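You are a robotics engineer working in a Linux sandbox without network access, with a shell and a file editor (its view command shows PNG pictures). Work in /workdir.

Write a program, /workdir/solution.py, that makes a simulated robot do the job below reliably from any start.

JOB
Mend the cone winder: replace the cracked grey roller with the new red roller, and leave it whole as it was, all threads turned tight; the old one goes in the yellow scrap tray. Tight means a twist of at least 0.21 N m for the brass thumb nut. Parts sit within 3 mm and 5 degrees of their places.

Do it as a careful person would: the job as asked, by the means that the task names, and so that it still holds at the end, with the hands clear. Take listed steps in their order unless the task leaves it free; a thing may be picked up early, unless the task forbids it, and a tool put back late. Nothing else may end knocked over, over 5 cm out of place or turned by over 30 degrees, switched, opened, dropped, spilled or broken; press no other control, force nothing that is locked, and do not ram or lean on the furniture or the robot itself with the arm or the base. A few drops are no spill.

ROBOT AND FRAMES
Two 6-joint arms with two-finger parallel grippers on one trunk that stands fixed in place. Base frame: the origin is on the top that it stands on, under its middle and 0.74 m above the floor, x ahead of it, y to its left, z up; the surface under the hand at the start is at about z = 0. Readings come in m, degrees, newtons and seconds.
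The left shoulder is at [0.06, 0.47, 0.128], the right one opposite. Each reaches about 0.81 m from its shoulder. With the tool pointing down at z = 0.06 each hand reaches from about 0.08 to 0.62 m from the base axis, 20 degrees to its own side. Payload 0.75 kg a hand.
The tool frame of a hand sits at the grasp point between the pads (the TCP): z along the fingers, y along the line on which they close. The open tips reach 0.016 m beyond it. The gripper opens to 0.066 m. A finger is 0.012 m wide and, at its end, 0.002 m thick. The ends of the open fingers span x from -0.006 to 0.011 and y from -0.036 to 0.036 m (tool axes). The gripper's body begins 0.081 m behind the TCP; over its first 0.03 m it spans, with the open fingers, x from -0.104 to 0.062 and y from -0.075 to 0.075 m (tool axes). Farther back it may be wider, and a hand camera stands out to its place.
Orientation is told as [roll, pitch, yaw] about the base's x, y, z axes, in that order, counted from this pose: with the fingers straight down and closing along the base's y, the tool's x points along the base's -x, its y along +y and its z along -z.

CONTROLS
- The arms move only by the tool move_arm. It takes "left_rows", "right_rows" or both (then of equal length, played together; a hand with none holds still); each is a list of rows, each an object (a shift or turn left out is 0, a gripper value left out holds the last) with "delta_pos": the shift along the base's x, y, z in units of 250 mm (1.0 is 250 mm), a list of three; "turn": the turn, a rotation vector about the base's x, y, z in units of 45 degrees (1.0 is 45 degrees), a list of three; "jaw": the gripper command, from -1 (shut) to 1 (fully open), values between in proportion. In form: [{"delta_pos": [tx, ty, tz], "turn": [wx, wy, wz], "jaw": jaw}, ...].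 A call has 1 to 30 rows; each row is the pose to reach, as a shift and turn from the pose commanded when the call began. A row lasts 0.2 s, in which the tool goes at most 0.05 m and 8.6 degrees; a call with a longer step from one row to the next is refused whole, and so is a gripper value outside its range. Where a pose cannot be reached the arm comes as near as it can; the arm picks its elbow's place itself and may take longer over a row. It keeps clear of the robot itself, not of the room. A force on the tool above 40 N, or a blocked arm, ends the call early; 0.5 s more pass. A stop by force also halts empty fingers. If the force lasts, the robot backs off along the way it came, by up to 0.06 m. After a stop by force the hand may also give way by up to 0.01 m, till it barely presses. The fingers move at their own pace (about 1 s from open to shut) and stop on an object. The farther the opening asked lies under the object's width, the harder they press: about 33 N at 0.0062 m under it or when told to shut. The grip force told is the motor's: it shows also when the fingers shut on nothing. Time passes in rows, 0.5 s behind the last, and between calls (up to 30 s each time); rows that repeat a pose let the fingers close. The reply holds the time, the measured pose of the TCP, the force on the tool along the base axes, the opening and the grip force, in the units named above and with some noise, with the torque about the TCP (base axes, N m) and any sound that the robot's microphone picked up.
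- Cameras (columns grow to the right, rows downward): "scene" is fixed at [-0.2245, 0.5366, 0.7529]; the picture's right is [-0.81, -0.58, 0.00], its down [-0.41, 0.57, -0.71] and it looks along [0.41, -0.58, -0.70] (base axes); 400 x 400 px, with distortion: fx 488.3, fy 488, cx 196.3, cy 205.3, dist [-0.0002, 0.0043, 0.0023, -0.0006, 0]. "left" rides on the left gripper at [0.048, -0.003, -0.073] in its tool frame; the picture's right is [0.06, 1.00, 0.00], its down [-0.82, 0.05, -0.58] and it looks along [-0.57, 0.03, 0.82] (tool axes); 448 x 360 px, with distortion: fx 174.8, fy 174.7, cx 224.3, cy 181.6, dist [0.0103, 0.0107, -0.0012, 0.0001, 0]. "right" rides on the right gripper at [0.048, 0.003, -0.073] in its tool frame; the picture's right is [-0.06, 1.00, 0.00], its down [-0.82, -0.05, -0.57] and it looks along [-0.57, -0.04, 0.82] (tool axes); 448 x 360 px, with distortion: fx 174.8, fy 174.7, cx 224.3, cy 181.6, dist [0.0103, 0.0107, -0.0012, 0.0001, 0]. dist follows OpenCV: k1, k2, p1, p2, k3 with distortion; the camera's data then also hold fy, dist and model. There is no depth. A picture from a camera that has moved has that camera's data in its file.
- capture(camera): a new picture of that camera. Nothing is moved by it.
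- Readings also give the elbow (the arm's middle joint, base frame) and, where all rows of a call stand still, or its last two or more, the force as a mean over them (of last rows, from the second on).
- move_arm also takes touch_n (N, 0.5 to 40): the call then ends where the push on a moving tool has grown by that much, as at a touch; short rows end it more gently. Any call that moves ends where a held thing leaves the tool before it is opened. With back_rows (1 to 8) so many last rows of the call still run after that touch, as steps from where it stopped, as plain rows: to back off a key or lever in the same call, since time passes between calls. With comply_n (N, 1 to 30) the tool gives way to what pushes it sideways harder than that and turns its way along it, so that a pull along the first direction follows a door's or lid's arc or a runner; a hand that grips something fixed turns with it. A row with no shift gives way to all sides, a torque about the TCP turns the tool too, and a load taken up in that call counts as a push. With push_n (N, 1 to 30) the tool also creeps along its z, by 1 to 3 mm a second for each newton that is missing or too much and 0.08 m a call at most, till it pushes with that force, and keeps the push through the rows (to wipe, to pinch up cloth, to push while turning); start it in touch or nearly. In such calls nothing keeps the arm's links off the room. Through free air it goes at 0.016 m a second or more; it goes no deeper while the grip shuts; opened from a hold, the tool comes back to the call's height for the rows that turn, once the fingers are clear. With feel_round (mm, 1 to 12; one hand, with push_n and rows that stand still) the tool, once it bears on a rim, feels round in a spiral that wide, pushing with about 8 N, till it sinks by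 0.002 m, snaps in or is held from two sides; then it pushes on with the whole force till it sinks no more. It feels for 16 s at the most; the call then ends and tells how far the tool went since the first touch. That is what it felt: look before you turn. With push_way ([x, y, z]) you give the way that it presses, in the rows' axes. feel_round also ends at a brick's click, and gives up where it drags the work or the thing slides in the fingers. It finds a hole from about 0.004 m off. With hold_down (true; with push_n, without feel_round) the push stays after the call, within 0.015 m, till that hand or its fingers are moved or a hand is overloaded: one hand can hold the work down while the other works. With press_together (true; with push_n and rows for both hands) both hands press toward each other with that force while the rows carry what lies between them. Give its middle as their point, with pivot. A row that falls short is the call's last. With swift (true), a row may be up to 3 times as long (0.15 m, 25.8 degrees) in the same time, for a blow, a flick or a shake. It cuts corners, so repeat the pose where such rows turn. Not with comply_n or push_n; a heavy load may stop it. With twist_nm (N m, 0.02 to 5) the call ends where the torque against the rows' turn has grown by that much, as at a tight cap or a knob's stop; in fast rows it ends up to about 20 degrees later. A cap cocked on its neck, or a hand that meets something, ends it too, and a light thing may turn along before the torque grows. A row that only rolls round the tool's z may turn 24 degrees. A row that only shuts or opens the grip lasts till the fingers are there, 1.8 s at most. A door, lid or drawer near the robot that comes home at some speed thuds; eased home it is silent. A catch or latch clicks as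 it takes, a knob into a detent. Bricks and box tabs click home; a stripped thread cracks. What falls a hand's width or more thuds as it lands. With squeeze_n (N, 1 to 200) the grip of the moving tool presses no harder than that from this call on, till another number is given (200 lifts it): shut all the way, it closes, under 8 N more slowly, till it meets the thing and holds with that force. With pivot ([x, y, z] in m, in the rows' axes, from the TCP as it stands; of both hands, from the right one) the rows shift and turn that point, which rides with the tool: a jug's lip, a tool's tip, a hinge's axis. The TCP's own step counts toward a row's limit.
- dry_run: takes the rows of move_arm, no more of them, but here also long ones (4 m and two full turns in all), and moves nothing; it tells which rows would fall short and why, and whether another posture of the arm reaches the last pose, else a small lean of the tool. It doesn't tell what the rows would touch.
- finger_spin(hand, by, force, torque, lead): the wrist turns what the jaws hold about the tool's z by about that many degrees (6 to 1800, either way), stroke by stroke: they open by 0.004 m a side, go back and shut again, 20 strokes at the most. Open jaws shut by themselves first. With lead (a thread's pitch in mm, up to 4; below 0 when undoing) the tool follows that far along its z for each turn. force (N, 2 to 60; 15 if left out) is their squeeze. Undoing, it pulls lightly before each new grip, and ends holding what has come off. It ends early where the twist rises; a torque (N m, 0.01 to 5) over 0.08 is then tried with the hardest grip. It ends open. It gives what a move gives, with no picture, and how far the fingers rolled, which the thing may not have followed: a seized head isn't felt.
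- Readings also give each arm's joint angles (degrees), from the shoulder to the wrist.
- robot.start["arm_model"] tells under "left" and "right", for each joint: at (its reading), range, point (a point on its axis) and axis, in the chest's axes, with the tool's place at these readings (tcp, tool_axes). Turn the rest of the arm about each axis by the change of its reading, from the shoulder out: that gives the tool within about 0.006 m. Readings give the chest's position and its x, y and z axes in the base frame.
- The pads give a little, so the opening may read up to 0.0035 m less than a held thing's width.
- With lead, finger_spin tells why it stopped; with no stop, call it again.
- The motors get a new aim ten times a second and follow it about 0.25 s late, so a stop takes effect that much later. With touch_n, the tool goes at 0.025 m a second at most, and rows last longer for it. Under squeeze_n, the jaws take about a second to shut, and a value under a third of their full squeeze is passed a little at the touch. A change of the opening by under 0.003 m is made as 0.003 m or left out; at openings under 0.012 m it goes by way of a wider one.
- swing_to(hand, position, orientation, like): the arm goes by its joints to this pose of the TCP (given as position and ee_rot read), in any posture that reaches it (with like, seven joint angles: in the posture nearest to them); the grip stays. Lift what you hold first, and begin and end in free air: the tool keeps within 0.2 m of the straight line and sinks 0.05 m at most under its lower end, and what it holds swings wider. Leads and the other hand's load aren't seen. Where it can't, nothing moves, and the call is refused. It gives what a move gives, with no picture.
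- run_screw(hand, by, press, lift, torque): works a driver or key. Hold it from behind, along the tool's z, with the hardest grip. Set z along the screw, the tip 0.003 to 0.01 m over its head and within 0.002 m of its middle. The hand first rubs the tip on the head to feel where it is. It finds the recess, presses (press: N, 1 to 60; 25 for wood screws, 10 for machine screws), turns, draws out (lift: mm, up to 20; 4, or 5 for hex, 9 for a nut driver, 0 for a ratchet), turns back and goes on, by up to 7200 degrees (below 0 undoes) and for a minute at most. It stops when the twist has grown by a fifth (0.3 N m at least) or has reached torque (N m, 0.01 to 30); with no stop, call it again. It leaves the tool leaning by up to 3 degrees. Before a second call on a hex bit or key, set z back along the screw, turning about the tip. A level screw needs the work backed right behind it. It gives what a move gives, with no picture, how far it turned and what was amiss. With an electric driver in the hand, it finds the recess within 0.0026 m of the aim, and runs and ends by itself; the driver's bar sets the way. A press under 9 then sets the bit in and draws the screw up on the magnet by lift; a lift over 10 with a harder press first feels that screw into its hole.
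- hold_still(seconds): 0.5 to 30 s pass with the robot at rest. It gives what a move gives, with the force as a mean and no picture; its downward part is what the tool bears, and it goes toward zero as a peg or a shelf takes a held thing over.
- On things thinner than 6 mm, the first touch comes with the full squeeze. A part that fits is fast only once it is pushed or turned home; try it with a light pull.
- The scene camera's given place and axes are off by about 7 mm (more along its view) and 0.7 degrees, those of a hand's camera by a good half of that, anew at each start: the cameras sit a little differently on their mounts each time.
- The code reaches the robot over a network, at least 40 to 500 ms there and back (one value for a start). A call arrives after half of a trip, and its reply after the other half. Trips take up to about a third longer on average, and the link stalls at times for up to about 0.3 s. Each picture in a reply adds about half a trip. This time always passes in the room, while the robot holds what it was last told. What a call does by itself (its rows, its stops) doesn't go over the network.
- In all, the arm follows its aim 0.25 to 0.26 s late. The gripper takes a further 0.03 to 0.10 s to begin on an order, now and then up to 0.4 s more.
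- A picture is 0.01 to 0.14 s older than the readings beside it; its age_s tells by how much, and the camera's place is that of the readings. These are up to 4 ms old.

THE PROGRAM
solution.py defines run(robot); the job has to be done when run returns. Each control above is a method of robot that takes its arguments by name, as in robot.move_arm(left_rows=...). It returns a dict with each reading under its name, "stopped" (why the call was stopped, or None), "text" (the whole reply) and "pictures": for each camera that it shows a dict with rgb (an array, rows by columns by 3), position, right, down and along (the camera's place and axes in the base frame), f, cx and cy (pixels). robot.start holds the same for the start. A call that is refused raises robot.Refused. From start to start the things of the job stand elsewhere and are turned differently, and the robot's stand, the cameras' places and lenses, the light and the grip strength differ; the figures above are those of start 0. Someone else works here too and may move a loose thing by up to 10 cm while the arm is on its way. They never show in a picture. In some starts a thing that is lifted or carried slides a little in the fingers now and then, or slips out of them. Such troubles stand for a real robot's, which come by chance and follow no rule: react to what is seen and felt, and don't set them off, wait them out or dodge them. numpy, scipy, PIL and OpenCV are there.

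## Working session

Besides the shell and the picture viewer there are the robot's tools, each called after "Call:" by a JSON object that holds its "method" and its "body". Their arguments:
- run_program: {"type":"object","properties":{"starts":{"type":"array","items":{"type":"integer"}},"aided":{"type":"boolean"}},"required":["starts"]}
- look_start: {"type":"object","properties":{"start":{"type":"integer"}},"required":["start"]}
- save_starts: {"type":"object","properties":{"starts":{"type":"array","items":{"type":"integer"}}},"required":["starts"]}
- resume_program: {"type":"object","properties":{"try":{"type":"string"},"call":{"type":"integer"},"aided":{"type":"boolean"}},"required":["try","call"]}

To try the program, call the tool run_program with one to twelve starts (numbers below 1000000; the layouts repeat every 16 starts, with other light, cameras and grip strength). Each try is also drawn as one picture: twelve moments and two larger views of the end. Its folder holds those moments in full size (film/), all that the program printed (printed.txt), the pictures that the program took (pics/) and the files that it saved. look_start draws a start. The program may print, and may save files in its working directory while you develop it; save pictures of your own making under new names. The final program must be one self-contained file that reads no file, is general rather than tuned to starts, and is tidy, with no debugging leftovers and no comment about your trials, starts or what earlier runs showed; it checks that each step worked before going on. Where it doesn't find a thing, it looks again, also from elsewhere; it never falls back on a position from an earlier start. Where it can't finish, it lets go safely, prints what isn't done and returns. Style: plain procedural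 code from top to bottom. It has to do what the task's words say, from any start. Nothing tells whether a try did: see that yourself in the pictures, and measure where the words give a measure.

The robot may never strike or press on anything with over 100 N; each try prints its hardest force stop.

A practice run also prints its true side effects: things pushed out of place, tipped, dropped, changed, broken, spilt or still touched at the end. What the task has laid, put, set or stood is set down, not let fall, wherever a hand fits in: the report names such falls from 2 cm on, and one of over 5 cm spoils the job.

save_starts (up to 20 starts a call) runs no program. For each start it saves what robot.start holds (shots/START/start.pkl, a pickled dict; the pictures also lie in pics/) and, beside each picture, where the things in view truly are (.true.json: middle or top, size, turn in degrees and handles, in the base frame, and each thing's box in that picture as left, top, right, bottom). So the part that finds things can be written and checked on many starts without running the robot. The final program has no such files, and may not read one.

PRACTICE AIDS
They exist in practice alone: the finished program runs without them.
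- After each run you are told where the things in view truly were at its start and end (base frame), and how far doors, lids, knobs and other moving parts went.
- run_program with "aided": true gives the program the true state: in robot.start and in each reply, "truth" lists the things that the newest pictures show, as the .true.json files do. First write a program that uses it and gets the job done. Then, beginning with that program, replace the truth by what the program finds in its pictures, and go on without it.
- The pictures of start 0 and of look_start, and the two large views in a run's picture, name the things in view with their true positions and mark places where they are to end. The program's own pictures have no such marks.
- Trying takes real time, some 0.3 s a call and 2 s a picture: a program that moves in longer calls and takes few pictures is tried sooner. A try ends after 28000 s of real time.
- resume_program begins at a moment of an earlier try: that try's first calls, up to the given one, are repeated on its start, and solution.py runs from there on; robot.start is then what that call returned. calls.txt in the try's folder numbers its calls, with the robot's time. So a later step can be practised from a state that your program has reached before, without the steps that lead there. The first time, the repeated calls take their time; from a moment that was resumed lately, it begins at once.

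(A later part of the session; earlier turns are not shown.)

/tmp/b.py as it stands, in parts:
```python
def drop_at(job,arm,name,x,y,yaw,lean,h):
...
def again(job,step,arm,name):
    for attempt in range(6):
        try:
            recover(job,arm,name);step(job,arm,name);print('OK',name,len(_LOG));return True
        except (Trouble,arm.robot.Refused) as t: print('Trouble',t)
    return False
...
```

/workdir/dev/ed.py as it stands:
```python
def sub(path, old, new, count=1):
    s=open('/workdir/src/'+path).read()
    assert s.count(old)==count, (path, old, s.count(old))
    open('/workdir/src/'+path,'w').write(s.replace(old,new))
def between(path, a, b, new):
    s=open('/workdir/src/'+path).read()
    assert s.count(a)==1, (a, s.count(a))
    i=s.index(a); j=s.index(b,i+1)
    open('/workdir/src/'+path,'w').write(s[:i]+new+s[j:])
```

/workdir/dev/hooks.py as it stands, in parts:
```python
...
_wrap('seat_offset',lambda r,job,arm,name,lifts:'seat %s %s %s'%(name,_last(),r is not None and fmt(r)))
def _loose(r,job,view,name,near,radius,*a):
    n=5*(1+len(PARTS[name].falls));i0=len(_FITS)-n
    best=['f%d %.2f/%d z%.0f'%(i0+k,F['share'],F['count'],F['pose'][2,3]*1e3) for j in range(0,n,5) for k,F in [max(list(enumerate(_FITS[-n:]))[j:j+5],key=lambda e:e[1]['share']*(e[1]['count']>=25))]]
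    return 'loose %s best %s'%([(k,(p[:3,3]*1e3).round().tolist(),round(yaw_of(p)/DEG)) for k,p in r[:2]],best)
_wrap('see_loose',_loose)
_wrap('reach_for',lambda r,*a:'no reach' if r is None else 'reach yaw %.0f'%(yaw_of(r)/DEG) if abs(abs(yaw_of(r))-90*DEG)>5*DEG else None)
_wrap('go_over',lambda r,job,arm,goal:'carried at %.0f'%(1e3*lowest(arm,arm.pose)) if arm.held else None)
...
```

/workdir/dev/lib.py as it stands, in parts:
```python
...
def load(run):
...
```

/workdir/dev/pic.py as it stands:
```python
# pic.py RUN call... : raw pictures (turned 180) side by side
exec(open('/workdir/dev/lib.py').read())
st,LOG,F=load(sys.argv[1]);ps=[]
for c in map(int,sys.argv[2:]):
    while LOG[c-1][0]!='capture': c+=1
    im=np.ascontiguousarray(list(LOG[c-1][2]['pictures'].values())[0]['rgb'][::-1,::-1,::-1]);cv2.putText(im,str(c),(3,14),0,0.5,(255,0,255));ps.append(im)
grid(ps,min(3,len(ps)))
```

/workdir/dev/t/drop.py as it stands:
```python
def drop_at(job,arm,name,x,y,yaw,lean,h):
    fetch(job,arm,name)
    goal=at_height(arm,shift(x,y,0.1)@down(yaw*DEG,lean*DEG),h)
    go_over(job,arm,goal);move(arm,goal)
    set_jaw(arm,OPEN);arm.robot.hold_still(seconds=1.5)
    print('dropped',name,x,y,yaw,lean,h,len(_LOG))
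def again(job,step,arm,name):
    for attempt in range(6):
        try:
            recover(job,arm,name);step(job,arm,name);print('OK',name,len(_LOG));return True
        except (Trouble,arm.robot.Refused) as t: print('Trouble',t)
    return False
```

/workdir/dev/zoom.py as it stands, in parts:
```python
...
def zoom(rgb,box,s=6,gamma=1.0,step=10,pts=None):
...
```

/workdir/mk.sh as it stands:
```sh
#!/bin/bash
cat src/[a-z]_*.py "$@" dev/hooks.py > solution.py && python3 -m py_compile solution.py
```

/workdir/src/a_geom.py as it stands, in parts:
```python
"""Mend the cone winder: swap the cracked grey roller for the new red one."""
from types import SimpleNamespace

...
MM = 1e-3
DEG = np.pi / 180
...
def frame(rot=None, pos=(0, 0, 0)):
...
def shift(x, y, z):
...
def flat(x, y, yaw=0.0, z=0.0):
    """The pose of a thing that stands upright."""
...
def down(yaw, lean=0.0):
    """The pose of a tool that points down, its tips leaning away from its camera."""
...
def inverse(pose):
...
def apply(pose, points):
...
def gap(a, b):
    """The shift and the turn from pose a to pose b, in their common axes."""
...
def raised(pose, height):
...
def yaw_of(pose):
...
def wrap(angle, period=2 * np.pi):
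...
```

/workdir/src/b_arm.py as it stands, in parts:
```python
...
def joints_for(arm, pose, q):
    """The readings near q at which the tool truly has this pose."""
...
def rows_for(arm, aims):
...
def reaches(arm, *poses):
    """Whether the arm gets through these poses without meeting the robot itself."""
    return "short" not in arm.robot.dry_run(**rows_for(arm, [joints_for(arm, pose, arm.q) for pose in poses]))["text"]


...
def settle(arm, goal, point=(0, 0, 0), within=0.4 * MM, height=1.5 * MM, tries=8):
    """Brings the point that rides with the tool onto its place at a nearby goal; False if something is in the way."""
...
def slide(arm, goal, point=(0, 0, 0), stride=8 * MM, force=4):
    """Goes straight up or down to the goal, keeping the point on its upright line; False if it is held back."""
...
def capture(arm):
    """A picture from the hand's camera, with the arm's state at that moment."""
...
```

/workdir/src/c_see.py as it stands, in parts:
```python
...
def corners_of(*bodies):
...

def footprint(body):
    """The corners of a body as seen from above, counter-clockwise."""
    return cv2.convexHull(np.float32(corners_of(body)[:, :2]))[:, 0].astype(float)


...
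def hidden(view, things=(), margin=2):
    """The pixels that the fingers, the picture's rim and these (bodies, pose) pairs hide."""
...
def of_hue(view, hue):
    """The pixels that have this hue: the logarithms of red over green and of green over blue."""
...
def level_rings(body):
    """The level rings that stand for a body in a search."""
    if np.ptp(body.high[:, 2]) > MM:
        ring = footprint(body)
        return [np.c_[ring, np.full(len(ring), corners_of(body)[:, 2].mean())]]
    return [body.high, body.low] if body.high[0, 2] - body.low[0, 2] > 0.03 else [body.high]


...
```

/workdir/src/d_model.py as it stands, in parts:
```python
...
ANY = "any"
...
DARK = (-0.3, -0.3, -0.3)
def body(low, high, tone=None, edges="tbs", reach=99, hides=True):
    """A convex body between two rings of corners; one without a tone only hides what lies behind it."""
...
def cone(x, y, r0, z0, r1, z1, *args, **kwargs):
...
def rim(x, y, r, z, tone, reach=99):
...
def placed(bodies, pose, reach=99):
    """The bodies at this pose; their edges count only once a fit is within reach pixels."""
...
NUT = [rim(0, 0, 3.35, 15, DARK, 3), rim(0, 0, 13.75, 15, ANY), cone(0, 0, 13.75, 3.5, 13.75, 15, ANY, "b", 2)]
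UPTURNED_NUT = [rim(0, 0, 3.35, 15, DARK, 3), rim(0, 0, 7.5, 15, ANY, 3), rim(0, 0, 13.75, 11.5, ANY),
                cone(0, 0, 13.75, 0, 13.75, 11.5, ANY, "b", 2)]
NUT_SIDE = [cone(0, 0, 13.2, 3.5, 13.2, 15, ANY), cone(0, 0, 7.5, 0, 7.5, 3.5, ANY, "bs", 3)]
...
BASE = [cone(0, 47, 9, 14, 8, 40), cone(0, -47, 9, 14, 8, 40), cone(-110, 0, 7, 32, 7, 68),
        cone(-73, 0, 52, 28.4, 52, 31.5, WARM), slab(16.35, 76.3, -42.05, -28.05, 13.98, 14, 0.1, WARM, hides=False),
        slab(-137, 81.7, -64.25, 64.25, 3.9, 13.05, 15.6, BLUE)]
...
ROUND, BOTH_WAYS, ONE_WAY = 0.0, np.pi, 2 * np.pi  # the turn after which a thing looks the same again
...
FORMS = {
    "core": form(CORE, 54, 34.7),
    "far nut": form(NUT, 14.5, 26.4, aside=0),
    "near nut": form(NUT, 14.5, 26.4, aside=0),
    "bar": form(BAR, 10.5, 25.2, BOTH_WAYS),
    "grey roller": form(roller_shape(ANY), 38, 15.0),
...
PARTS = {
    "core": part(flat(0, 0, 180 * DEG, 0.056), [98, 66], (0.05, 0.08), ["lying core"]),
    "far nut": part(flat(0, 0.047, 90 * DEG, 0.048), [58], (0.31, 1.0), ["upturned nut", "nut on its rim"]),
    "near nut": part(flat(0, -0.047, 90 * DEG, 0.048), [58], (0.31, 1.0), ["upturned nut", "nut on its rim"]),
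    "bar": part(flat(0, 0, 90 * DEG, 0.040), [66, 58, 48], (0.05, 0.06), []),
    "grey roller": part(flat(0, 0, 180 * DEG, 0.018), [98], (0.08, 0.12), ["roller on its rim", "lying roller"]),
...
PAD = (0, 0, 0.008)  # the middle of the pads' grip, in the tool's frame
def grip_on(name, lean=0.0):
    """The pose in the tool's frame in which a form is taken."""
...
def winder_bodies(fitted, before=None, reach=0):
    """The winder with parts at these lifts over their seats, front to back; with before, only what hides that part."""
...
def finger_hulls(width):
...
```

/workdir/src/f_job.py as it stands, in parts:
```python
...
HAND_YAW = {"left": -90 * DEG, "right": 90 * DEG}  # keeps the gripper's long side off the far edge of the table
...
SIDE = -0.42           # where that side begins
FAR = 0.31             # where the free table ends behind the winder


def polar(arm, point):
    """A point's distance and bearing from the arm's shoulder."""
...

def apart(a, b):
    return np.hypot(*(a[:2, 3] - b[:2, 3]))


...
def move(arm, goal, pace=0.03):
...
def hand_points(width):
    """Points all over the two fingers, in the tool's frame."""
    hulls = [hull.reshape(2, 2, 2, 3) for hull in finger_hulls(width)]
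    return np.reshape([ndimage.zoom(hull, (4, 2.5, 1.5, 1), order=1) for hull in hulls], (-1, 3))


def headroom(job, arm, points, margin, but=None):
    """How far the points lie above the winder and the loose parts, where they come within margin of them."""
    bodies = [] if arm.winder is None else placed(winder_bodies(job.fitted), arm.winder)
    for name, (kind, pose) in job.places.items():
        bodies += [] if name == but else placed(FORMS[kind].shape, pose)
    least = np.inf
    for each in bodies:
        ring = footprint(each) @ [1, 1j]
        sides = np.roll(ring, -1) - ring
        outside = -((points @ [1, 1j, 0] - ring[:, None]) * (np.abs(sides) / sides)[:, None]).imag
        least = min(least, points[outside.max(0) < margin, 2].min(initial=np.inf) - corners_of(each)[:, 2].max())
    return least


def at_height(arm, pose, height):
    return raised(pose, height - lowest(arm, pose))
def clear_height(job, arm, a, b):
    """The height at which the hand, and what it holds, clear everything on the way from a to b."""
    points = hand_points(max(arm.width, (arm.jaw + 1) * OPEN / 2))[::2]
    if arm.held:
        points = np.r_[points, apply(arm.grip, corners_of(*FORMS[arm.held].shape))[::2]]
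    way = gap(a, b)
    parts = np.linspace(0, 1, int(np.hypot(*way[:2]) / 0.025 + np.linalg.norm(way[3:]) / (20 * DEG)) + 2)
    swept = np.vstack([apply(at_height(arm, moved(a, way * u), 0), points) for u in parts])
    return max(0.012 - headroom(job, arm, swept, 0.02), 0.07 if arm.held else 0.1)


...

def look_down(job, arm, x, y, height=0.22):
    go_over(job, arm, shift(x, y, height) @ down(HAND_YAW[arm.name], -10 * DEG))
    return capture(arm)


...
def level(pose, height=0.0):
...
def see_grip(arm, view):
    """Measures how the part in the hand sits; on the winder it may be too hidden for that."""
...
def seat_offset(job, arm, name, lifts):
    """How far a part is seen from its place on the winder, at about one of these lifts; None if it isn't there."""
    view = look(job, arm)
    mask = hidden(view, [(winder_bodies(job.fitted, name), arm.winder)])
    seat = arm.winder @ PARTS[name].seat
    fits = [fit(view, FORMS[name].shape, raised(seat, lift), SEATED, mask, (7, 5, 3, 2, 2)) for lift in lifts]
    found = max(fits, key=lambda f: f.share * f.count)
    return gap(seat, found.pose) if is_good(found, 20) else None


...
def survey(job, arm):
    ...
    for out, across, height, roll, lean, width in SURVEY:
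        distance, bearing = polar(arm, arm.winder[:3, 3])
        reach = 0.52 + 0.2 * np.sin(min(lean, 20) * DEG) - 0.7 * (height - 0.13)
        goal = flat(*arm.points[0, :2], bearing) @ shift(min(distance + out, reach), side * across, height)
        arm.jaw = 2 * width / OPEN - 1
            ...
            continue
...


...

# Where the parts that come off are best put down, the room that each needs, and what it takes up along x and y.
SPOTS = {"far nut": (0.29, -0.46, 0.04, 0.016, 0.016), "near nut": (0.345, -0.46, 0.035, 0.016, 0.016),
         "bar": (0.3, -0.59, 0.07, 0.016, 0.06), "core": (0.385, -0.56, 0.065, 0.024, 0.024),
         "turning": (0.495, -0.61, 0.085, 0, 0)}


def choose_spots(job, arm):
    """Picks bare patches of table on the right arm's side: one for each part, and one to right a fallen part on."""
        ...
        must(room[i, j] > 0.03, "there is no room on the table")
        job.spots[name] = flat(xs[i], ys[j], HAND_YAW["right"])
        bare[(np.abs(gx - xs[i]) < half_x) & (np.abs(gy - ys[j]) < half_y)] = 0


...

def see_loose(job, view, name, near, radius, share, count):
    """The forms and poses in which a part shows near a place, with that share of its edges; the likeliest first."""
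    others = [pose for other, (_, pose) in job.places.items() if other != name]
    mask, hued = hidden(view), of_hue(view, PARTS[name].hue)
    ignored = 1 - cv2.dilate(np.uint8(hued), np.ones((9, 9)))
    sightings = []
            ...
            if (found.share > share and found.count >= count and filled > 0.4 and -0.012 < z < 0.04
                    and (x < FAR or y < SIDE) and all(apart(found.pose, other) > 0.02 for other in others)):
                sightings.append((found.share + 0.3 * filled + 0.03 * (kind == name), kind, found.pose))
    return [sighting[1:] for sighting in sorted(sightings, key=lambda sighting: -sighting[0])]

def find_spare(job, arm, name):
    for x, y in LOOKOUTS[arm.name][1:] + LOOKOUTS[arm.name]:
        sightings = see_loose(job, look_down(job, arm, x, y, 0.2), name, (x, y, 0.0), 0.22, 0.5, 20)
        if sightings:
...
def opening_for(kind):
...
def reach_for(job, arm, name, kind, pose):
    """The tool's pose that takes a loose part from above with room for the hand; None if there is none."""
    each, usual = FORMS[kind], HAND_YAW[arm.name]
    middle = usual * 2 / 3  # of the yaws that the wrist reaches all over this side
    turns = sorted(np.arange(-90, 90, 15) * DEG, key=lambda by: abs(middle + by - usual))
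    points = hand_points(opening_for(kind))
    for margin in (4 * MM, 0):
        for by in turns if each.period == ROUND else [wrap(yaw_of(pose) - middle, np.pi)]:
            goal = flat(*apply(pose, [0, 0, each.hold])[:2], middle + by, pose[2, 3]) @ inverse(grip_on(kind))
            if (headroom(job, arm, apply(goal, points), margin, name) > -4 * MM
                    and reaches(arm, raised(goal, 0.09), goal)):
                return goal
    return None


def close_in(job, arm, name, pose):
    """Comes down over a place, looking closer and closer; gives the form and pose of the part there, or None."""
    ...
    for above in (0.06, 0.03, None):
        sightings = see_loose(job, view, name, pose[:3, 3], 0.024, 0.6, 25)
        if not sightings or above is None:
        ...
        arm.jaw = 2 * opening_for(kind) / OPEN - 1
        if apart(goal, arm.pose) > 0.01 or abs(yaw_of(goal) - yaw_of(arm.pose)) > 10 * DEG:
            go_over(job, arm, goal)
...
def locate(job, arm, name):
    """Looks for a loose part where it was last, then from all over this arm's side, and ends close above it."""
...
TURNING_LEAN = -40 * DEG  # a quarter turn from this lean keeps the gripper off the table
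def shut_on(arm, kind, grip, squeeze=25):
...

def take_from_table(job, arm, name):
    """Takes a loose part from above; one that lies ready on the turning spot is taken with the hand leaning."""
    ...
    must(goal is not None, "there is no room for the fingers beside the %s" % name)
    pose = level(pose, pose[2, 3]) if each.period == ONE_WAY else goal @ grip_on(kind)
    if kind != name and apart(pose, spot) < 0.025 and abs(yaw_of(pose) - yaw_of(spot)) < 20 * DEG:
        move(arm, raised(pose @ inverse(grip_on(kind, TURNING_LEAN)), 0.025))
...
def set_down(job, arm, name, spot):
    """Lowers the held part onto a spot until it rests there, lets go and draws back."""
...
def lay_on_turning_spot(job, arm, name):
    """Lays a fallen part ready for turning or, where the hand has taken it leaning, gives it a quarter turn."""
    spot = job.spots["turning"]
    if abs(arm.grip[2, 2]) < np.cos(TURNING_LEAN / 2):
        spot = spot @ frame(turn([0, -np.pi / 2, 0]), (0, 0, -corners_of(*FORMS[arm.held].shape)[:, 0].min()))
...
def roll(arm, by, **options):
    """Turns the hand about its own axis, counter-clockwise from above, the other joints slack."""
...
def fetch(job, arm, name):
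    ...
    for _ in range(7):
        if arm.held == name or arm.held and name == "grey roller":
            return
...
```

```bash
cd /workdir && python3 - <<'E'
import sys;sys.path.insert(0,'dev')
from ed import *
F='f_job.py'
sub(F,'''def apart(a, b):''','''def lean_to(arm, x, y, height=0.0):
    """How far the hand has to lean outward to get to a place with its elbow still well bent."""
    distance = polar(arm, np.array([x, y]))[0] + 0.7 * max(height - 0.15, 0)
    return np.interp(distance, [0.433, 0.66], [-10 * DEG, 38 * DEG])


def apart(a, b):''')
sub(F,'''    least = np.inf
    for each in bodies:
        ring = footprint(each) @ [1, 1j]
        sides = np.roll(ring, -1) - ring
        outside = -((points @ [1, 1j, 0] - ring[:, None]) * (np.abs(sides) / sides)[:, None]).imag
        least = min(least, points[outside.max(0) < margin, 2].min(initial=np.inf) - corners_of(each)[:, 2].max())
    return least
''','''    least = np.inf
    for each in bodies:
        rings = np.linspace(each.low, each.high, 2 + int(np.linalg.norm((each.high - each.low).mean(0)) / 0.025))
        for corners in np.hstack([rings[:-1], rings[1:]]):
            ring = footprint(corners) @ [1, 1j]
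            sides = np.roll(ring, -1) - ring
            outside = -((points @ [1, 1j, 0] - ring[:, None]) * (np.abs(sides) / sides)[:, None]).imag
            least = min(least, points[outside.max(0) < margin, 2].min(initial=np.inf) - corners[:, 2].max())
    return least
''')
sub('c_see.py','''def footprint(body):
    """The corners of a body as seen from above, counter-clockwise."""
    return cv2.convexHull(np.float32(corners_of(body)[:, :2]))[:, 0].astype(float)''','''def footprint(corners):
    """The outermost of these corners as seen from above, counter-clockwise."""
    return cv2.convexHull(np.float32(corners[:, :2]))[:, 0].astype(float)''')
sub('c_see.py','ring = footprint(body)','ring = footprint(corners_of(body))')
sub(F,'down(HAND_YAW[arm.name], -10 * DEG))','down(HAND_YAW[arm.name], lean_to(arm, x, y, height)))')
sub(F,'''    distance, bearing = polar(arm, arm.winder[:3, 3])
    lean = np.interp(distance, [0.48, 0.66], [0, 38 * DEG])
    return grip_on(name, lean), bearing - yaw_of(arm.winder @ PARTS[name].seat)''','''    seat = arm.winder @ PARTS[name].seat
    return grip_on(name, max(lean_to(arm, *seat[:2, 3]), 0)), polar(arm, seat[:3, 3])[1] - yaw_of(seat)''')
sub(F,'''    mask, hued = hidden(view), of_hue(view, PARTS[name].hue)
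''','''    mask = hidden(view, [(winder_bodies(job.fitted)[:-len(BASE)], arm.winder)])
    hued = of_hue(view, PARTS[name].hue)
''')
sub(F,'def see_loose(job, view,','def see_loose(job, arm, view,')
sub(F,'see_loose(job, look_down(','see_loose(job, arm, look_down(',2)
sub(F,'see_loose(job, view, name, pose','see_loose(job, arm, view, name, pose')
sub(F,'''                    and (x < FAR or y < SIDE) and all(apart(found.pose, other) > 0.02 for other in others)):''',
'''                    and (x < FAR or y < SIDE) and polar(arm, found.pose[:3, 3])[0] < 0.68
                    and all(apart(found.pose, other) > 0.02 for other in others)):''')
between(F,'    points = hand_points(opening_for(kind))','    return None\n\n\ndef close_in','''    points, (x, y, _) = hand_points(opening_for(kind)), apply(pose, [0, 0, each.hold])
    for margin in (4 * MM, 0):
        for by in turns if each.period == ROUND else [wrap(yaw_of(pose) - middle, np.pi)]:
            lean = max(lean_to(arm, x, y), 0) * np.sign(np.cos(middle + by - polar(arm, pose[:3, 3])[1]))
            goal = flat(x, y, middle + by, pose[2, 3]) @ inverse(grip_on(kind, lean))
            if (headroom(job, arm, apply(goal, points), margin, name) > -4 * MM
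                    and reaches(arm, raised(goal, 0.09), goal)):
                return goal
''')
sub(F,'''    pose = level(pose, pose[2, 3]) if each.period == ONE_WAY else goal @ grip_on(kind)
''','''    pose = flat(*pose[:2, 3], yaw_of(pose if each.period == ONE_WAY else goal), pose[2, 3])
''')
sub(F,'''def take_from_table(job''','''def lean_of(arm):
    """How far the hand leans when the part in it rests as it did."""
    return np.arcsin(arm.grip[0, 2])


def take_from_table(job''')
sub(F,"    if abs(arm.grip[2, 2]) < np.cos(TURNING_LEAN / 2):","    if abs(lean_of(arm) - TURNING_LEAN) < 10 * DEG:")
sub(F,'''        if arm.held == name or arm.held and name == "grey roller":''','''        if arm.held and (name == "grey roller" or arm.held == name and abs(lean_of(arm)) < 10 * DEG):''')
s=open('dev/hooks.py').read().replace('def _loose(r,job,view,','def _loose(r,job,arm,view,');open('dev/hooks.py','w').write(s)
E
./mk.sh; python3 - <<'E'
exec(open('/workdir/dev/lib.py').read())
print(np.arcsin(grip_on('core',0.3)[0,2]))
E
grep -n "see_loose" src/f_job.py
```

```text
-0.3
272:def see_loose(job, arm, view, name, near, radius, share, count):
293:        sightings = see_loose(job, arm, look_down(job, arm, x, y, 0.2), name, (x, y, 0.0), 0.22, 0.5, 20)
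325:        sightings = see_loose(job, arm, view, name, pose[:3, 3], 0.024, 0.6, 25)
347:        for _, pose in see_loose(job, arm, look_down(job, arm, x, y, 0.2), name, (x, y, 0.0), 0.22, 0.4, 10)[:4]:
```

```bash
cd /workdir && python3 - <<'E'
import sys;sys.path.insert(0,'dev')
from ed import *
F='f_job.py'
sub(F,'return np.arcsin(arm.grip[0, 2])','return -np.arcsin(arm.grip[0, 2])')
sub(F,'* np.sign(np.cos(middle + by - polar(arm, pose[:3, 3])[1]))','* (abs(middle + by - polar(arm, pose[:3, 3])[1]) < 70 * DEG)')
sub('b_arm.py','''    """Whether the arm gets through these poses without meeting the robot itself."""
    return "short" not in arm.robot.dry_run(**rows_for(arm, [joints_for(arm, pose, arm.q) for pose in poses]))["text"]
''','''    """Whether the arm gets through these poses with its elbow bent and without meeting the robot itself."""
    path = np.array([joints_for(arm, pose, arm.q) for pose in poses])
    return path[:, 2].min() > 35 * DEG and "short" not in arm.robot.dry_run(**rows_for(arm, path))["text"]
''')
E
cat dev/t/drop.py > /tmp/b.py; cat >> /tmp/b.py <<'E'
def practice(job):
    arm=job.right
    for a in [(0.35,-0.52,90,-50,0.05),(0.24,-0.36,90,50,0.08),(0.3,-0.45,60,30,0.11),(0.2,-0.3,60,-30,0.11),(0.27,-0.42,90,-40,0.09)]:
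        drop_at(job,arm,'far nut',*a)
        if not again(job,park,arm,'far nut'): break
E
sed -i 's/range(6)/range(2)/' /tmp/b.py dev/t/drop.py
python3 dev/resume.py 024_start9 11 /tmp/b.py
```

```text
resume at call 253 park
```

Call:
{"method": "resume_program", "body": {"try": "024_start9", "call": 253}}

```text
start 9: the program ran to its end; ended at 979 s after 287 calls; force stops 0; side effects: none; picture: runs/027_start9/film.png
truly, at the start (base frame, m): blue winder base middle [0.188, 0.035, 0.052], turned -85.0 degrees; crank wheel middle [0.184, 0.08, 0.043], turned -85.0 degrees; new red roller middle [0.108, -0.241, 0.03], turned -69.0 degrees; bridge bar middle [0.19, 0.008, 0.044], turned -85.0 degrees; cream winding core middle [0.19, 0.008, 0.099], turned -85.0 degrees; brass thumb nut middle [0.144, 0.004, 0.055], turned -85.0 degrees; brass thumb nut middle [0.237, 0.012, 0.055], turned -85.0 degrees; cracked grey roller middle [0.19, 0.008, 0.042], turned -85.0 degrees; scrap top [0.141, 0.266, 0.004], turned -65.0 degrees; cone winder leaflet middle [0.43, -0.029, 0.133], turned -104.0 degrees; yellow scrap tray middle [0.141, 0.266, 0.013], turned -65.0 degrees; spares board middle [0.108, -0.241, 0.003], turned -69.0 degrees; blue towel middle [0.29, 0.566, 0.026], its own corners [[0.234, 0.48, 0.009], [0.267, 0.535, 0.001], [0.325, 0.65, 0.001], [0.23, 0.53, 0.014]], 16% lying open
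truly, at the end (base frame, m): blue winder base middle [0.188, 0.034, 0.052], turned -86.0 degrees; crank wheel middle [0.185, 0.079, 0.043], turned -86.0 degrees; new red roller middle [0.097, -0.241, 0.03], turned -69.0 degrees; bridge bar middle [0.19, 0.007, 0.044], turned -86.0 degrees; brass thumb nut middle [0.143, 0.003, 0.055], turned -86.0 degrees; brass thumb nut middle [0.139, -0.382, 0.013], turned 90.0 degrees; cracked grey roller middle [0.19, 0.007, 0.042], turned -86.0 degrees; scrap top [0.141, 0.266, 0.004], turned -65.0 degrees; yellow scrap tray middle [0.141, 0.266, 0.013], turned -65.0 degrees; cone winder leaflet middle [0.43, -0.029, 0.133], turned -104.0 degrees; blue towel middle [0.29, 0.566, 0.026], its own corners [[0.234, 0.48, 0.009], [0.267, 0.535, 0.001], [0.325, 0.65, 0.001], [0.23, 0.53, 0.014]], 16% lying open; spares board middle [0.097, -0.241, 0.003], turned -69.0 degrees
dropped far nut 0.35 -0.52 90 -50 0.05 279
OK far nut 311
dropped far nut 0.24 -0.36 90 50 0.08 336
 362   XX take_from_table: the hand did not get down to the far nut
Trouble the hand did not get down to the far nut
OK far nut 396
dropped far nut 0.3 -0.45 60 30 0.11 426
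OK far nut 471
dropped far nut 0.2 -0.3 60 -30 0.11 496
 517    XX locate: the far nut is not to be seen within reach
Trouble the far nut is not to be seen within reach
 540    XX locate: the far nut is not to be seen within reach
Trouble the far nut is not to be seen within reach
cpu 13.2 calls 540 pics 62
```

```bash
cd /workdir && cut -c1-200 runs/027_start9/trace.txt | awk '($1>=336 && $1<=380)||($1>=426 && $1<=450)||($1>=496 && $1<=518)' | grep -v "close_in\|locate \|take_from"; python3 dev/pic.py 027_start9 339 352 366 429 499 503
```

```text
 336 recover ['far nut']
 337 park ['far nut']
 340     loose [] best ['f140 0.00/0 z0', 'f145 0.00/0 z0', 'f150 0.00/0 z0']
 342    loose [] best ['f155 0.73/24 z-4', 'f160 0.53/23 z-3', 'f165 0.85/17 z-1']
 344    loose [] best ['f170 0.46/12 z-1', 'f175 0.36/12 z-3', 'f180 0.64/9 z-1']
 347    loose [('nut on its rim', [211.0, -274.0, 4.0], -79), ('nut on its rim', [214.0, -276.0, 7.0], -46)] best ['f185 0.30/8 z5', 'f190 0.38/13 z2', 'f195 0.79/15 z4']
 350     loose [('far nut', [207.0, -262.0, -1.0], 0), ('upturned nut', [207.0, -262.0, 2.0], 0)] best ['f200 0.88/43 z-1', 'f205 0.61/41 z2', 'f210 0.46/13 z1']
 354     loose [('far nut', [207.0, -263.0, 0.0], 0), ('nut on its rim', [210.0, -261.0, -5.0], 2)] best ['f215 0.84/58 z0', 'f220 0.64/58 z3', 'f225 0.62/26 z-5']
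 357     loose [('far nut', [208.0, -263.0, 0.0], 0)] best ['f230 0.85/69 z0', 'f235 0.59/64 z4', 'f240 0.49/24 z-9']
 362   slide False [0.5 0.0 0.2 | -0.2 0.0 -0.0] w 42.3 F [ 3  0 12] b 4.1 Tz 0.15
 362 recover ['far nut']
 362 park ['far nut']
 365     loose [('far nut', [208.0, -262.0, -2.0], 1), ('upturned nut', [208.0, -262.0, 1.0], 0)] best ['f245 0.84/43 z-2', 'f250 0.68/46 z1', 'f255 0.57/16 z-1']
 368     loose [('far nut', [207.0, -262.0, -0.0], 0)] best ['f260 0.77/53 z-0', 'f265 0.50/46 z3', 'f270 0.54/21 z-4']
 371     loose [('far nut', [207.0, -263.0, -0.0], 0), ('upturned nut', [207.0, -263.0, 3.0], 1)] best ['f275 0.85/69 z-0', 'f280 0.61/65 z3', 'f285 0.58/34 z7']
 376   slide True [-0.5 0.4 1.1 | 0.2 0.0 -0.3] w 42.3 F [-1  0  6] b 0.0 Tz 0.06
 426 recover ['far nut']
 427 park ['far nut']
 429     loose [] best ['f339 0.00/0 z0', 'f344 0.00/0 z0', 'f349 0.00/0 z0']
 431    loose [] best ['f354 0.00/0 z0', 'f359 0.00/0 z0', 'f364 0.00/0 z0']
 433    loose [] best ['f369 0.00/0 z0', 'f374 0.00/0 z0', 'f379 0.00/0 z0']
 436    loose [('upturned nut', [309.0, -394.0, -4.0], -1), ('far nut', [308.0, -394.0, -6.0], -1)] best ['f384 0.65/35 z-6', 'f389 0.68/49 z-4', 'f394 0.33/10 z-3']
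 438     loose [('far nut', [305.0, -393.0, -4.0], 0), ('upturned nut', [305.0, -393.0, -1.0], 0)] best ['f399 0.90/45 z-4', 'f404 0.73/49 z-1', 'f409 0.61/17 z-1']
 441     loose [('far nut', [305.0, -393.0, -3.0], 0), ('far nut', [305.0, -393.0, -4.0], 1)] best ['f414 0.79/54 z-3', 'f419 0.75/68 z0', 'f424 0.40/19 z-1']
 444     loose [('far nut', [306.0, -393.0, -3.0], -1), ('upturned nut', [306.0, -393.0, 0.0], 0)] best ['f429 0.80/65 z-3', 'f434 0.76/82 z0', 'f439 0.48/28 z3']
 449   slide True [0.7 -0.3 0.0 | -0.0 0.2 -0.1] w 41.6 F [ 2 -1  8] b 0.1 Tz -0.07
 496 recover ['far nut']
 497 park ['far nut']
 499     loose [] best ['f493 0.00/0 z0', 'f498 0.00/0 z0', 'f503 0.00/0 z0']
 501    loose [('nut on its rim', [148.0, -387.0, -0.0], -180), ('nut on its rim', [144.0, -398.0, -7.0], -180)] best ['f508 0.35/18 z-0', 'f513 0.28/19 z-3', 'f518 0.63/19 z-0']
 503     loose [('nut on its rim', [148.0, -386.0, -3.0], 179)] best ['f523 0.27/14 z-3', 'f530 0.41/28 z1', 'f533 0.93/26 z-3']
 505     no reach
 507    loose [('nut on its rim', [145.0, -387.0, -7.0], 178)] best ['f538 0.31/16 z-4', 'f543 0.38/25 z-10', 'f548 0.72/21 z-7']
 509    loose [('nut on its rim', [97.0, -249.0, 1.0], 4)] best ['f553 0.32/18 z0', 'f558 0.43/32 z-1', 'f563 0.58/19 z1']
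 511     loose [] best ['f568 0.19/9 z-15', 'f574 0.42/27 z-8', 'f578 0.32/9 z-0']
 514    loose [] best ['f583 0.00/0 z0', 'f588 0.00/0 z0', 'f593 0.00/0 z0']
 517    loose [] best ['f598 0.38/9 z-0', 'f603 0.28/9 z-1', 'f608 0.29/5 z1']
 517    XX locate: the far nut is not to be seen within reach
 517 recover ['far nut']
```

View /workdir/pics/m.png

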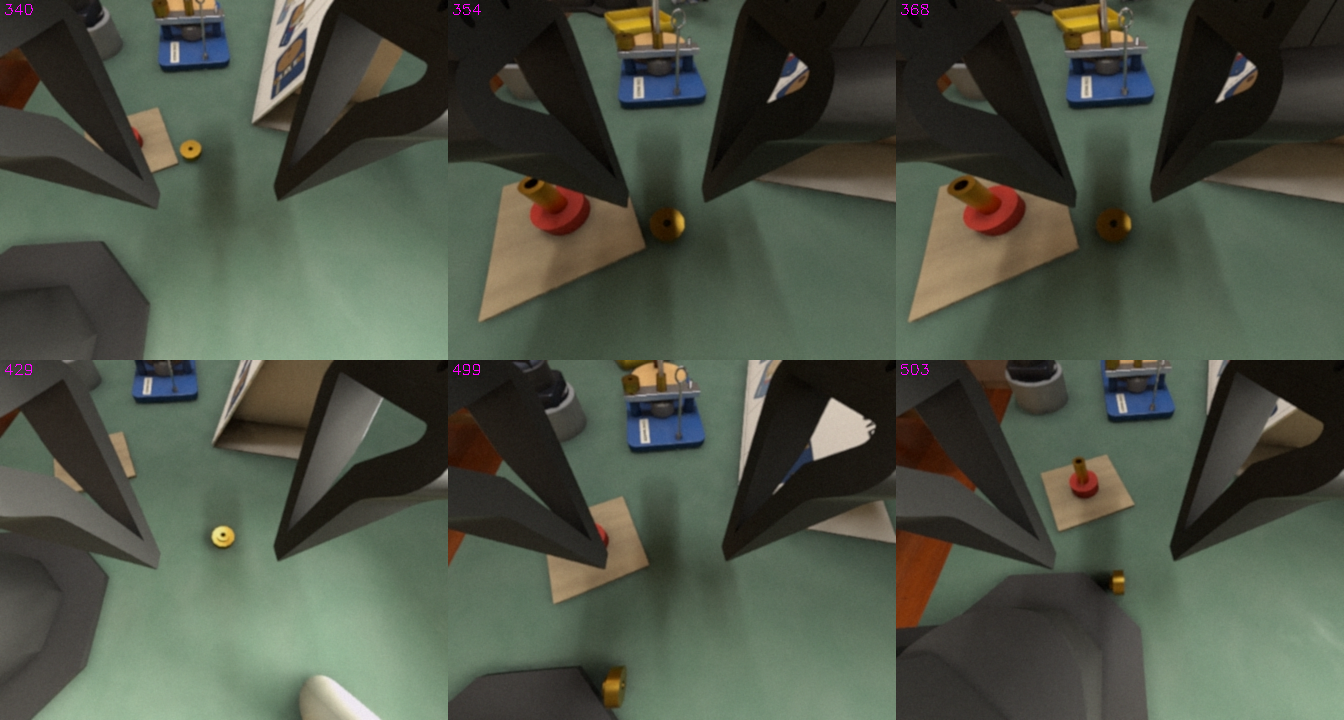

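```bash
cd /workdir && python3 - <<'E'
import json,glob,numpy as np
for s in range(16):
    for f in glob.glob('shots/%d/**/*scene*.true.json'%s,recursive=True):
        T=json.load(open(f)); T=T if isinstance(T,list) else T.get('things',T)
        for t in T:
            if 'leaflet' in t['name']:
                c=np.array(t.get('centre',t.get('middle')));sz=np.array(t['size']);y=np.radians(t['yaw'] if 'yaw' in t else t['turn'])
                R=np.array([[np.cos(y),-np.sin(y)],[np.sin(y),np.cos(y)]])
                print(s,c,sz,round(np.degrees(y)),[(c[:2]+R@(sz[:2]/2*k)).round(3).tolist() for k in ([1,-1],[1,1],[-1,-1])])
E
cat dev/sf.py; python3 dev/sf.py 027_start9 -z 30 f429 f434 f230 f235 f419 f220
```

```text
0 [ 0.43  -0.08   0.133] [0.42  0.193 0.265] -85 [[0.352, -0.298], [0.544, -0.281], [0.316, 0.121]]
1 [ 0.43  -0.048  0.133] [0.42  0.193 0.265] -100 [[0.298, -0.238], [0.489, -0.272], [0.371, 0.176]]
2 [ 0.434 -0.06   0.133] [0.42  0.193 0.265] -84 [[0.36, -0.279], [0.552, -0.259], [0.316, 0.139]]
3 [0.427 0.015 0.133] [0.42  0.193 0.265] -81 [[0.365, -0.208], [0.555, -0.177], [0.299, 0.207]]
4 [ 0.438 -0.068  0.133] [0.42  0.193 0.265] -99 [[0.31, -0.26], [0.5, -0.291], [0.376, 0.155]]
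5 [ 0.416 -0.078  0.133] [0.42  0.193 0.265] -78 [[0.365, -0.303], [0.554, -0.263], [0.278, 0.107]]
6 [ 0.373 -0.115  0.133] [0.42  0.193 0.265] -87 [[0.288, -0.33], [0.48, -0.32], [0.266, 0.09]]
7 [ 0.435 -0.155  0.133] [0.42  0.193 0.265] -97 [[0.314, -0.352], [0.505, -0.375], [0.365, 0.065]]
8 [ 0.418 -0.001  0.133] [0.42  0.193 0.265] -92 [[0.314, -0.208], [0.507, -0.214], [0.329, 0.212]]
9 [ 0.43  -0.029  0.133] [0.42  0.193 0.265] -104 [[0.286, -0.209], [0.473, -0.256], [0.387, 0.198]]
10 [ 0.434 -0.035  0.133] [0.42  0.193 0.265] -93 [[0.327, -0.24], [0.519, -0.25], [0.349, 0.18]]
11 [ 0.434 -0.015  0.133] [0.42  0.193 0.265] -88 [[0.345, -0.228], [0.538, -0.222], [0.33, 0.192]]
12 [ 0.439 -0.065  0.133] [0.42  0.193 0.265] -91 [[0.339, -0.273], [0.532, -0.277], [0.346, 0.147]]
13 [ 0.417 -0.056  0.133] [0.42  0.193 0.265] -94 [[0.306, -0.259], [0.499, -0.272], [0.335, 0.16]]
14 [0.422 0.007 0.133] [0.42  0.193 0.265] -80 [[0.363, -0.217], [0.554, -0.183], [0.29, 0.197]]
15 [ 0.417 -0.103  0.133] [0.42  0.193 0.265] -92 [[0.313, -0.31], [0.506, -0.316], [0.328, 0.11]]
# show fits: sf.py RUN [-z half] f1 f2 ...   (matched edge points, green = inlier)
exec(open('/workdir/dev/lib.py').read())
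run=sys.argv[1];args=sys.argv[2:];half=None
if args[0]=='-z': half=int(args[1]);args=args[2:]
start,LOG,FITS=load(run)
ps=[]
for a in args:
    F=FITS[int(a.lstrip('f'))];v=view_of(LOG,F);uv=F['uv'];ok=np.abs(F['miss'])<0.7
    h=half or 180
    c=(uv.min(0)+uv.max(0))/2 if len(uv) else np.array([224,180])
    x0=int(np.clip(c[0]-h,0,448-2*h));y0=int(np.clip(c[1]-h,0,360-2*h))
    im=zoom(v.picture['rgb'],(x0,y0,x0+2*h,y0+2*h),s=480/(2*h),step=0,pts=[(uv[ok],(0,255,0)),(uv[~ok],(0,0,255))])
    im=np.ascontiguousarray(im[::-1,::-1]);cv2.putText(im,'%s call %d %.2f/%d'%(a,F['call'],F['share'],F['count']),(3,14),0,0.5,(255,0,255));ps.append(im)
grid(ps,min(3,len(ps)))
```

View /workdir/pics/m.png

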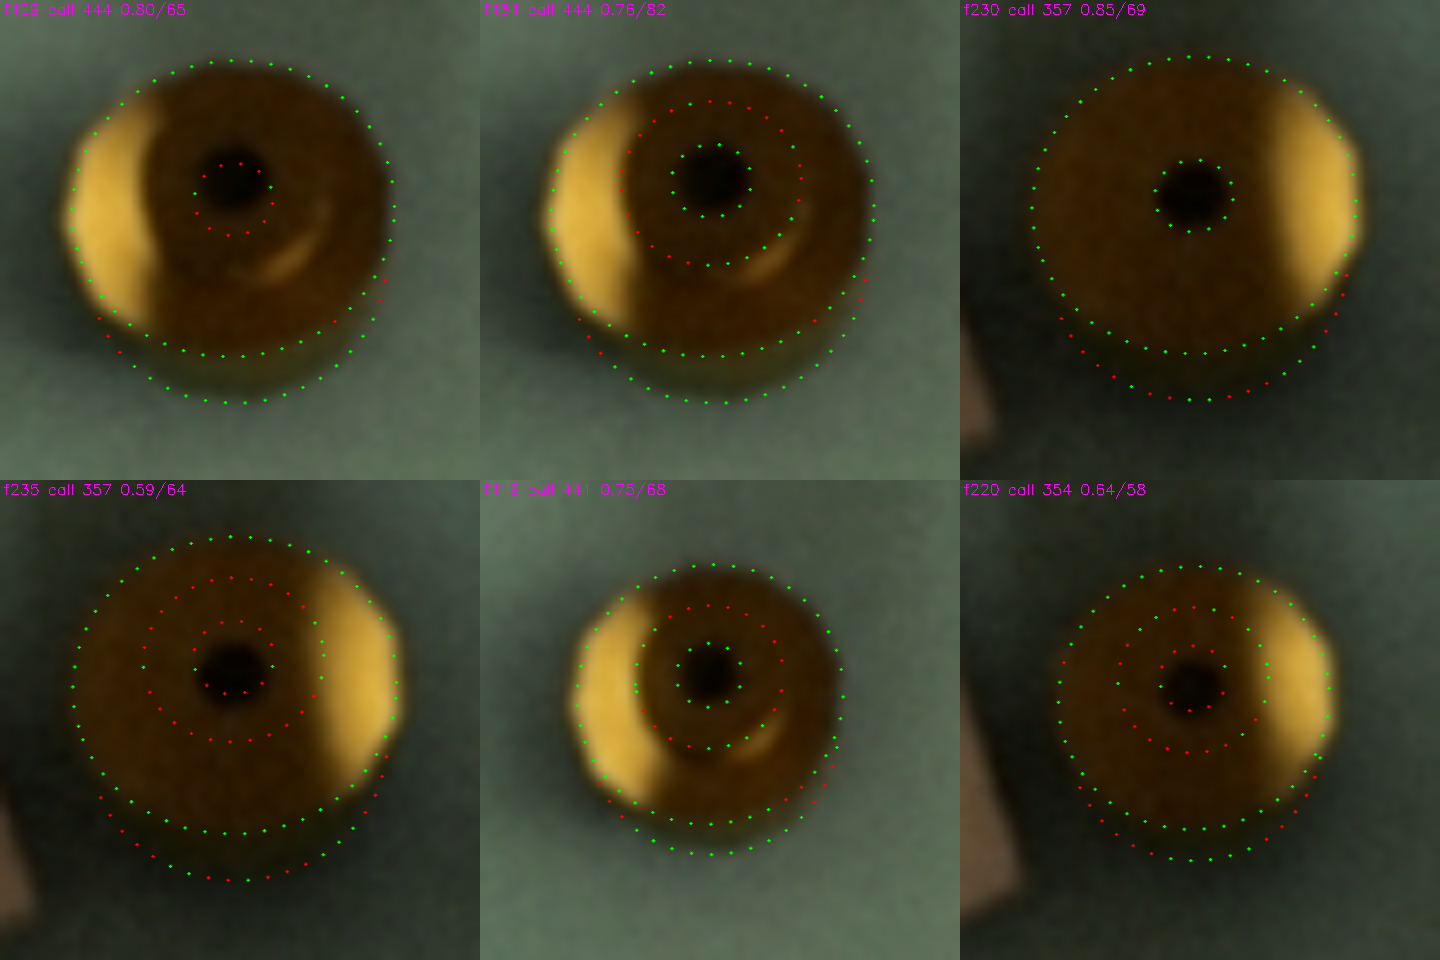

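```bash
cd /workdir && python3 - <<'E'
import sys;sys.path.insert(0,'dev')
from ed import *
F='f_job.py'
sub('d_model.py','''UPTURNED_NUT = [rim(0, 0, 3.35, 15, DARK, 3), rim(0, 0, 7.5, 15, ANY, 3), rim(0, 0, 13.75, 11.5, ANY),
                cone(0, 0, 13.75, 0, 13.75, 11.5, ANY, "b", 2)]''','''UPTURNED_NUT = [rim(0, 0, 3.35, 15, DARK, 3), rim(0, 0, 13.75, 11.5, ANY), cone(0, 0, 13.75, 0, 13.75, 11.5, ANY, "b", 2)]''')
sub('d_model.py','''UPTURNED_NUT = [rim(0, 0, 3.35, 15, DARK, 3), rim(0, 0, 13.75, 11.5, ANY), cone(0, 0, 13.75, 0, 13.75, 11.5, ANY, "b", 2)]''','''UPTURNED_NUT = NUT[:1] + placed(NUT[1:], shift(0, 0, -3.5 * MM))''')
sub(F,' + 0.03 * (kind == name), kind',', kind')
sub(F,'''FAR = 0.31             # where the free table ends behind the winder
''','''FAR, EDGE = 0.31, -0.34  # the hand keeps out of the corner beyond these, where the leaflet stands
KEEP_OUT = body(*[np.array([[x, EDGE, z], [0.6, EDGE, z], [0.6, 0.3, z], [x, 0.3, z]]) / MM
                  for x, z in ((FAR, 0), (FAR + 0.1, 0.27))])
''')
sub(F,'''    """Points all over the two fingers, in the tool's frame."""
    hulls = [hull.reshape(2, 2, 2, 3) for hull in finger_hulls(width)]
    return np.reshape([ndimage.zoom(hull, (4, 2.5, 1.5, 1), order=1) for hull in hulls], (-1, 3))
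''','''    """Points all over the two fingers and the gripper's body, in the tool's frame."""
    fingers = [ndimage.zoom(hull.reshape(2, 2, 2, 3), (4, 2.5, 1.5, 1), order=1) for hull in finger_hulls(width)]
    gripper = np.mgrid[-104:66:11j, -75:75:9j, -80:-150:2j].reshape(3, -1).T * MM
    return np.r_[np.reshape(fingers, (-1, 3)), gripper]
''')
between(F,'def headroom(job','    least = np.inf','''def obstacles(job, arm, but=None):
    """The bodies of the winder and of the loose parts."""
    bodies = [] if arm.winder is None else placed(winder_bodies(job.fitted), arm.winder)
    for name, (kind, pose) in job.places.items():
        bodies += [] if name == but else placed(FORMS[kind].shape, pose)
    return bodies


def headroom(bodies, points, margin):
    """How far the points lie above the bodies, where they come within margin of them."""
''')
sub(F,'headroom(job, arm, swept, 0.02)','headroom(obstacles(job, arm), swept, 0.02)')
sub(F,'''def look_down(job, arm, x, y, height=0.22):
''','''def look_down(job, arm, x, y, height=0.22):
    if x > FAR - 0.04 and y > EDGE - 0.12:
        x, y = (x, EDGE - 0.12) if y < EDGE else (FAR - 0.04, y)
''')
sub(F,'(x < FAR or y < SIDE)','(x < FAR or y < EDGE)')
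between(F,'    each, usual = FORMS[kind], HAND_YAW[arm.name]','    return None\n\n\ndef close_in','''    each, usual = FORMS[kind], HAND_YAW[arm.name]
    x, y, _ = apply(pose, [0, 0, each.hold])
    middle = usual * 2 / 3  # of the yaws that the wrist reaches all over this side
    yaws = middle + (np.arange(-90, 90, 15) * DEG if each.period == ROUND else [wrap(yaw_of(pose) - middle, np.pi)])
    bodies, points = obstacles(job, arm, name) + [KEEP_OUT], hand_points(opening_for(kind))
    for margin, lean in product((4 * MM, 0), np.r_[0, 15, -15, 30, -28, 40] * DEG):
        for yaw in sorted(yaws, key=lambda yaw: abs(yaw - usual)):
            goal = flat(x, y, yaw, pose[2, 3]) @ inverse(grip_on(kind, lean))
            if headroom(bodies, apply(goal, points), margin) > -4 * MM and reaches(arm, raised(goal, 0.09), goal):
                return goal
''')
sub('a_geom.py','from types import','from itertools import product\nfrom types import')
sub(F,'if apart(goal, arm.pose) > 0.01 or abs(yaw_of(goal) - yaw_of(arm.pose)) > 10 * DEG:','if apart(goal, arm.pose) > 0.01 or np.linalg.norm(gap(goal, arm.pose)[3:]) > 14 * DEG:')
sub(F,'TURNING_LEAN) < 10 * DEG:','TURNING_LEAN) < 6 * DEG:')
between(F,'# Where the parts that come off','def choose_spots','''# Where the parts that come off are best put down, the room that each needs, and what it takes up along x and y.
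SPOTS = {"far nut": (0.3, -0.47, 0.04, 0.016, 0.016), "near nut": (0.355, -0.47, 0.035, 0.016, 0.016),
         "bar": (0.31, -0.62, 0.07, 0.06, 0.016), "core": (0.39, -0.545, 0.06, 0.024, 0.024),
         "turning": (0.5, -0.62, 0.085, 0, 0)}


''')
sub(F,'flat(xs[i], ys[j], HAND_YAW["right"])','flat(xs[i], ys[j], 0 if half_x > half_y else HAND_YAW["right"])')
s=open('dev/hooks.py').read()
s=s.replace("'reach yaw %.0f'%(yaw_of(r)/DEG) if abs(abs(yaw_of(r))-90*DEG)>5*DEG else None","'reach yaw %.0f tilt %.0f'%(yaw_of(r)/DEG,np.arccos(min(1,-r[2,2]))/DEG) if abs(abs(yaw_of(r))-90*DEG)>5*DEG or r[2,2]>-0.99 else None")
open('dev/hooks.py','w').write(s)
E
grep -n "yaws = middle" src/f_job.py; sed -n 1,20p src/f_job.py
```

```text
319:    yaws = middle + (np.arange(-90, 90, 15) * DEG if each.period == ROUND else [wrap(yaw_of(pose) - middle, np.pi)])
# ---------------------------------------------------------------- getting about

class Trouble(Exception):
    """A step did not work."""


def must(worked, why):
    if not worked:
        raise Trouble(why)


HAND_YAW = {"left": -90 * DEG, "right": 90 * DEG}  # keeps the gripper's long side off the far edge of the table
LOOKOUTS = {"right": [(0.18, -0.15), (0.19, -0.3), (0.33, -0.5), (0.18, -0.02)],
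            "left": [(0.18, 0.24), (0.18, 0.08), (0.25, 0.33)]}
GATE = (0.19, -0.31)   # the way between the winder and the right arm's side of the table
SIDE = -0.42           # where that side begins
FAR, EDGE = 0.31, -0.34  # the hand keeps out of the corner beyond these, where the leaflet stands
KEEP_OUT = body(*[np.array([[x, EDGE, z], [0.6, EDGE, z], [0.6, 0.3, z], [x, 0.3, z]]) / MM
                  for x, z in ((FAR, 0), (FAR + 0.1, 0.27))])
```

```bash
cd /workdir && python3 - <<'E'
import sys;sys.path.insert(0,'dev')
from ed import *
F='f_job.py'
sub(F,'''    yaws = middle + (np.arange(-90, 90, 15) * DEG if each.period == ROUND else [wrap(yaw_of(pose) - middle, np.pi)])
''','''    yaws = middle + (np.arange(-90, 90, 15) * DEG if each.period == ROUND else wrap(np.r_[yaw_of(pose) - middle], np.pi))
''')
sub(F,'''    yaws = middle + (np.arange(-90, 90, 15) * DEG if each.period == ROUND else wrap(np.r_[yaw_of(pose) - middle], np.pi))
''','''    turns = np.arange(-90, 90, 15) * DEG if each.period == ROUND else np.r_[wrap(yaw_of(pose) - middle, np.pi)]
''')
sub(F,'sorted(yaws, key','sorted(middle + turns, key')
sub('b_arm.py','> 35 * DEG and "short"','> 45 * DEG and "short"')
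sub(F,'''GATE = (0.19, -0.31)   # the way between the winder and the right arm's side of the table
SIDE = -0.42           # where that side begins
''','''GATE = (0.19, -0.31)     # the way between the winder and the right arm's side of the table
SIDE = -0.42             # where that side begins
''')
E
cat > dev/t/turn.py <<'E'
def tip_over(job,arm,name):
    """test aid: quarter-turns a part at the turning spot"""
    spot=job.spots['turning']
    if not arm.held: take_from_table(job,arm,name)
    set_down(job,arm,name,spot)
    kind,pose=locate(job,arm,name);pose=flat(*pose[:2,3],yaw_of(spot),pose[2,3])
    goal=pose@inverse(grip_on(kind,TURNING_LEAN));move(arm,raised(goal,0.025))
    slide(arm,goal,PAD);settle(arm,goal,PAD,height=1*MM);shut_on(arm,kind,inverse(arm.pose)@pose);del job.places[name]
    move(arm,raised(arm.pose,0.02),0.01);see_grip(arm,capture(arm));lay_on_turning_spot(job,arm,name)
    print('tipped',len(_LOG))
E
cat dev/t/drop.py dev/t/turn.py > /tmp/b.py; cat >> /tmp/b.py <<'E'
def practice(job):
    arm=job.right
    tip_over(job,arm,'far nut')
    print(again(job,park,arm,'far nut'))
E
python3 dev/resume.py 024_start9 11 /tmp/b.py
```

```text
resume at call 253 park
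```

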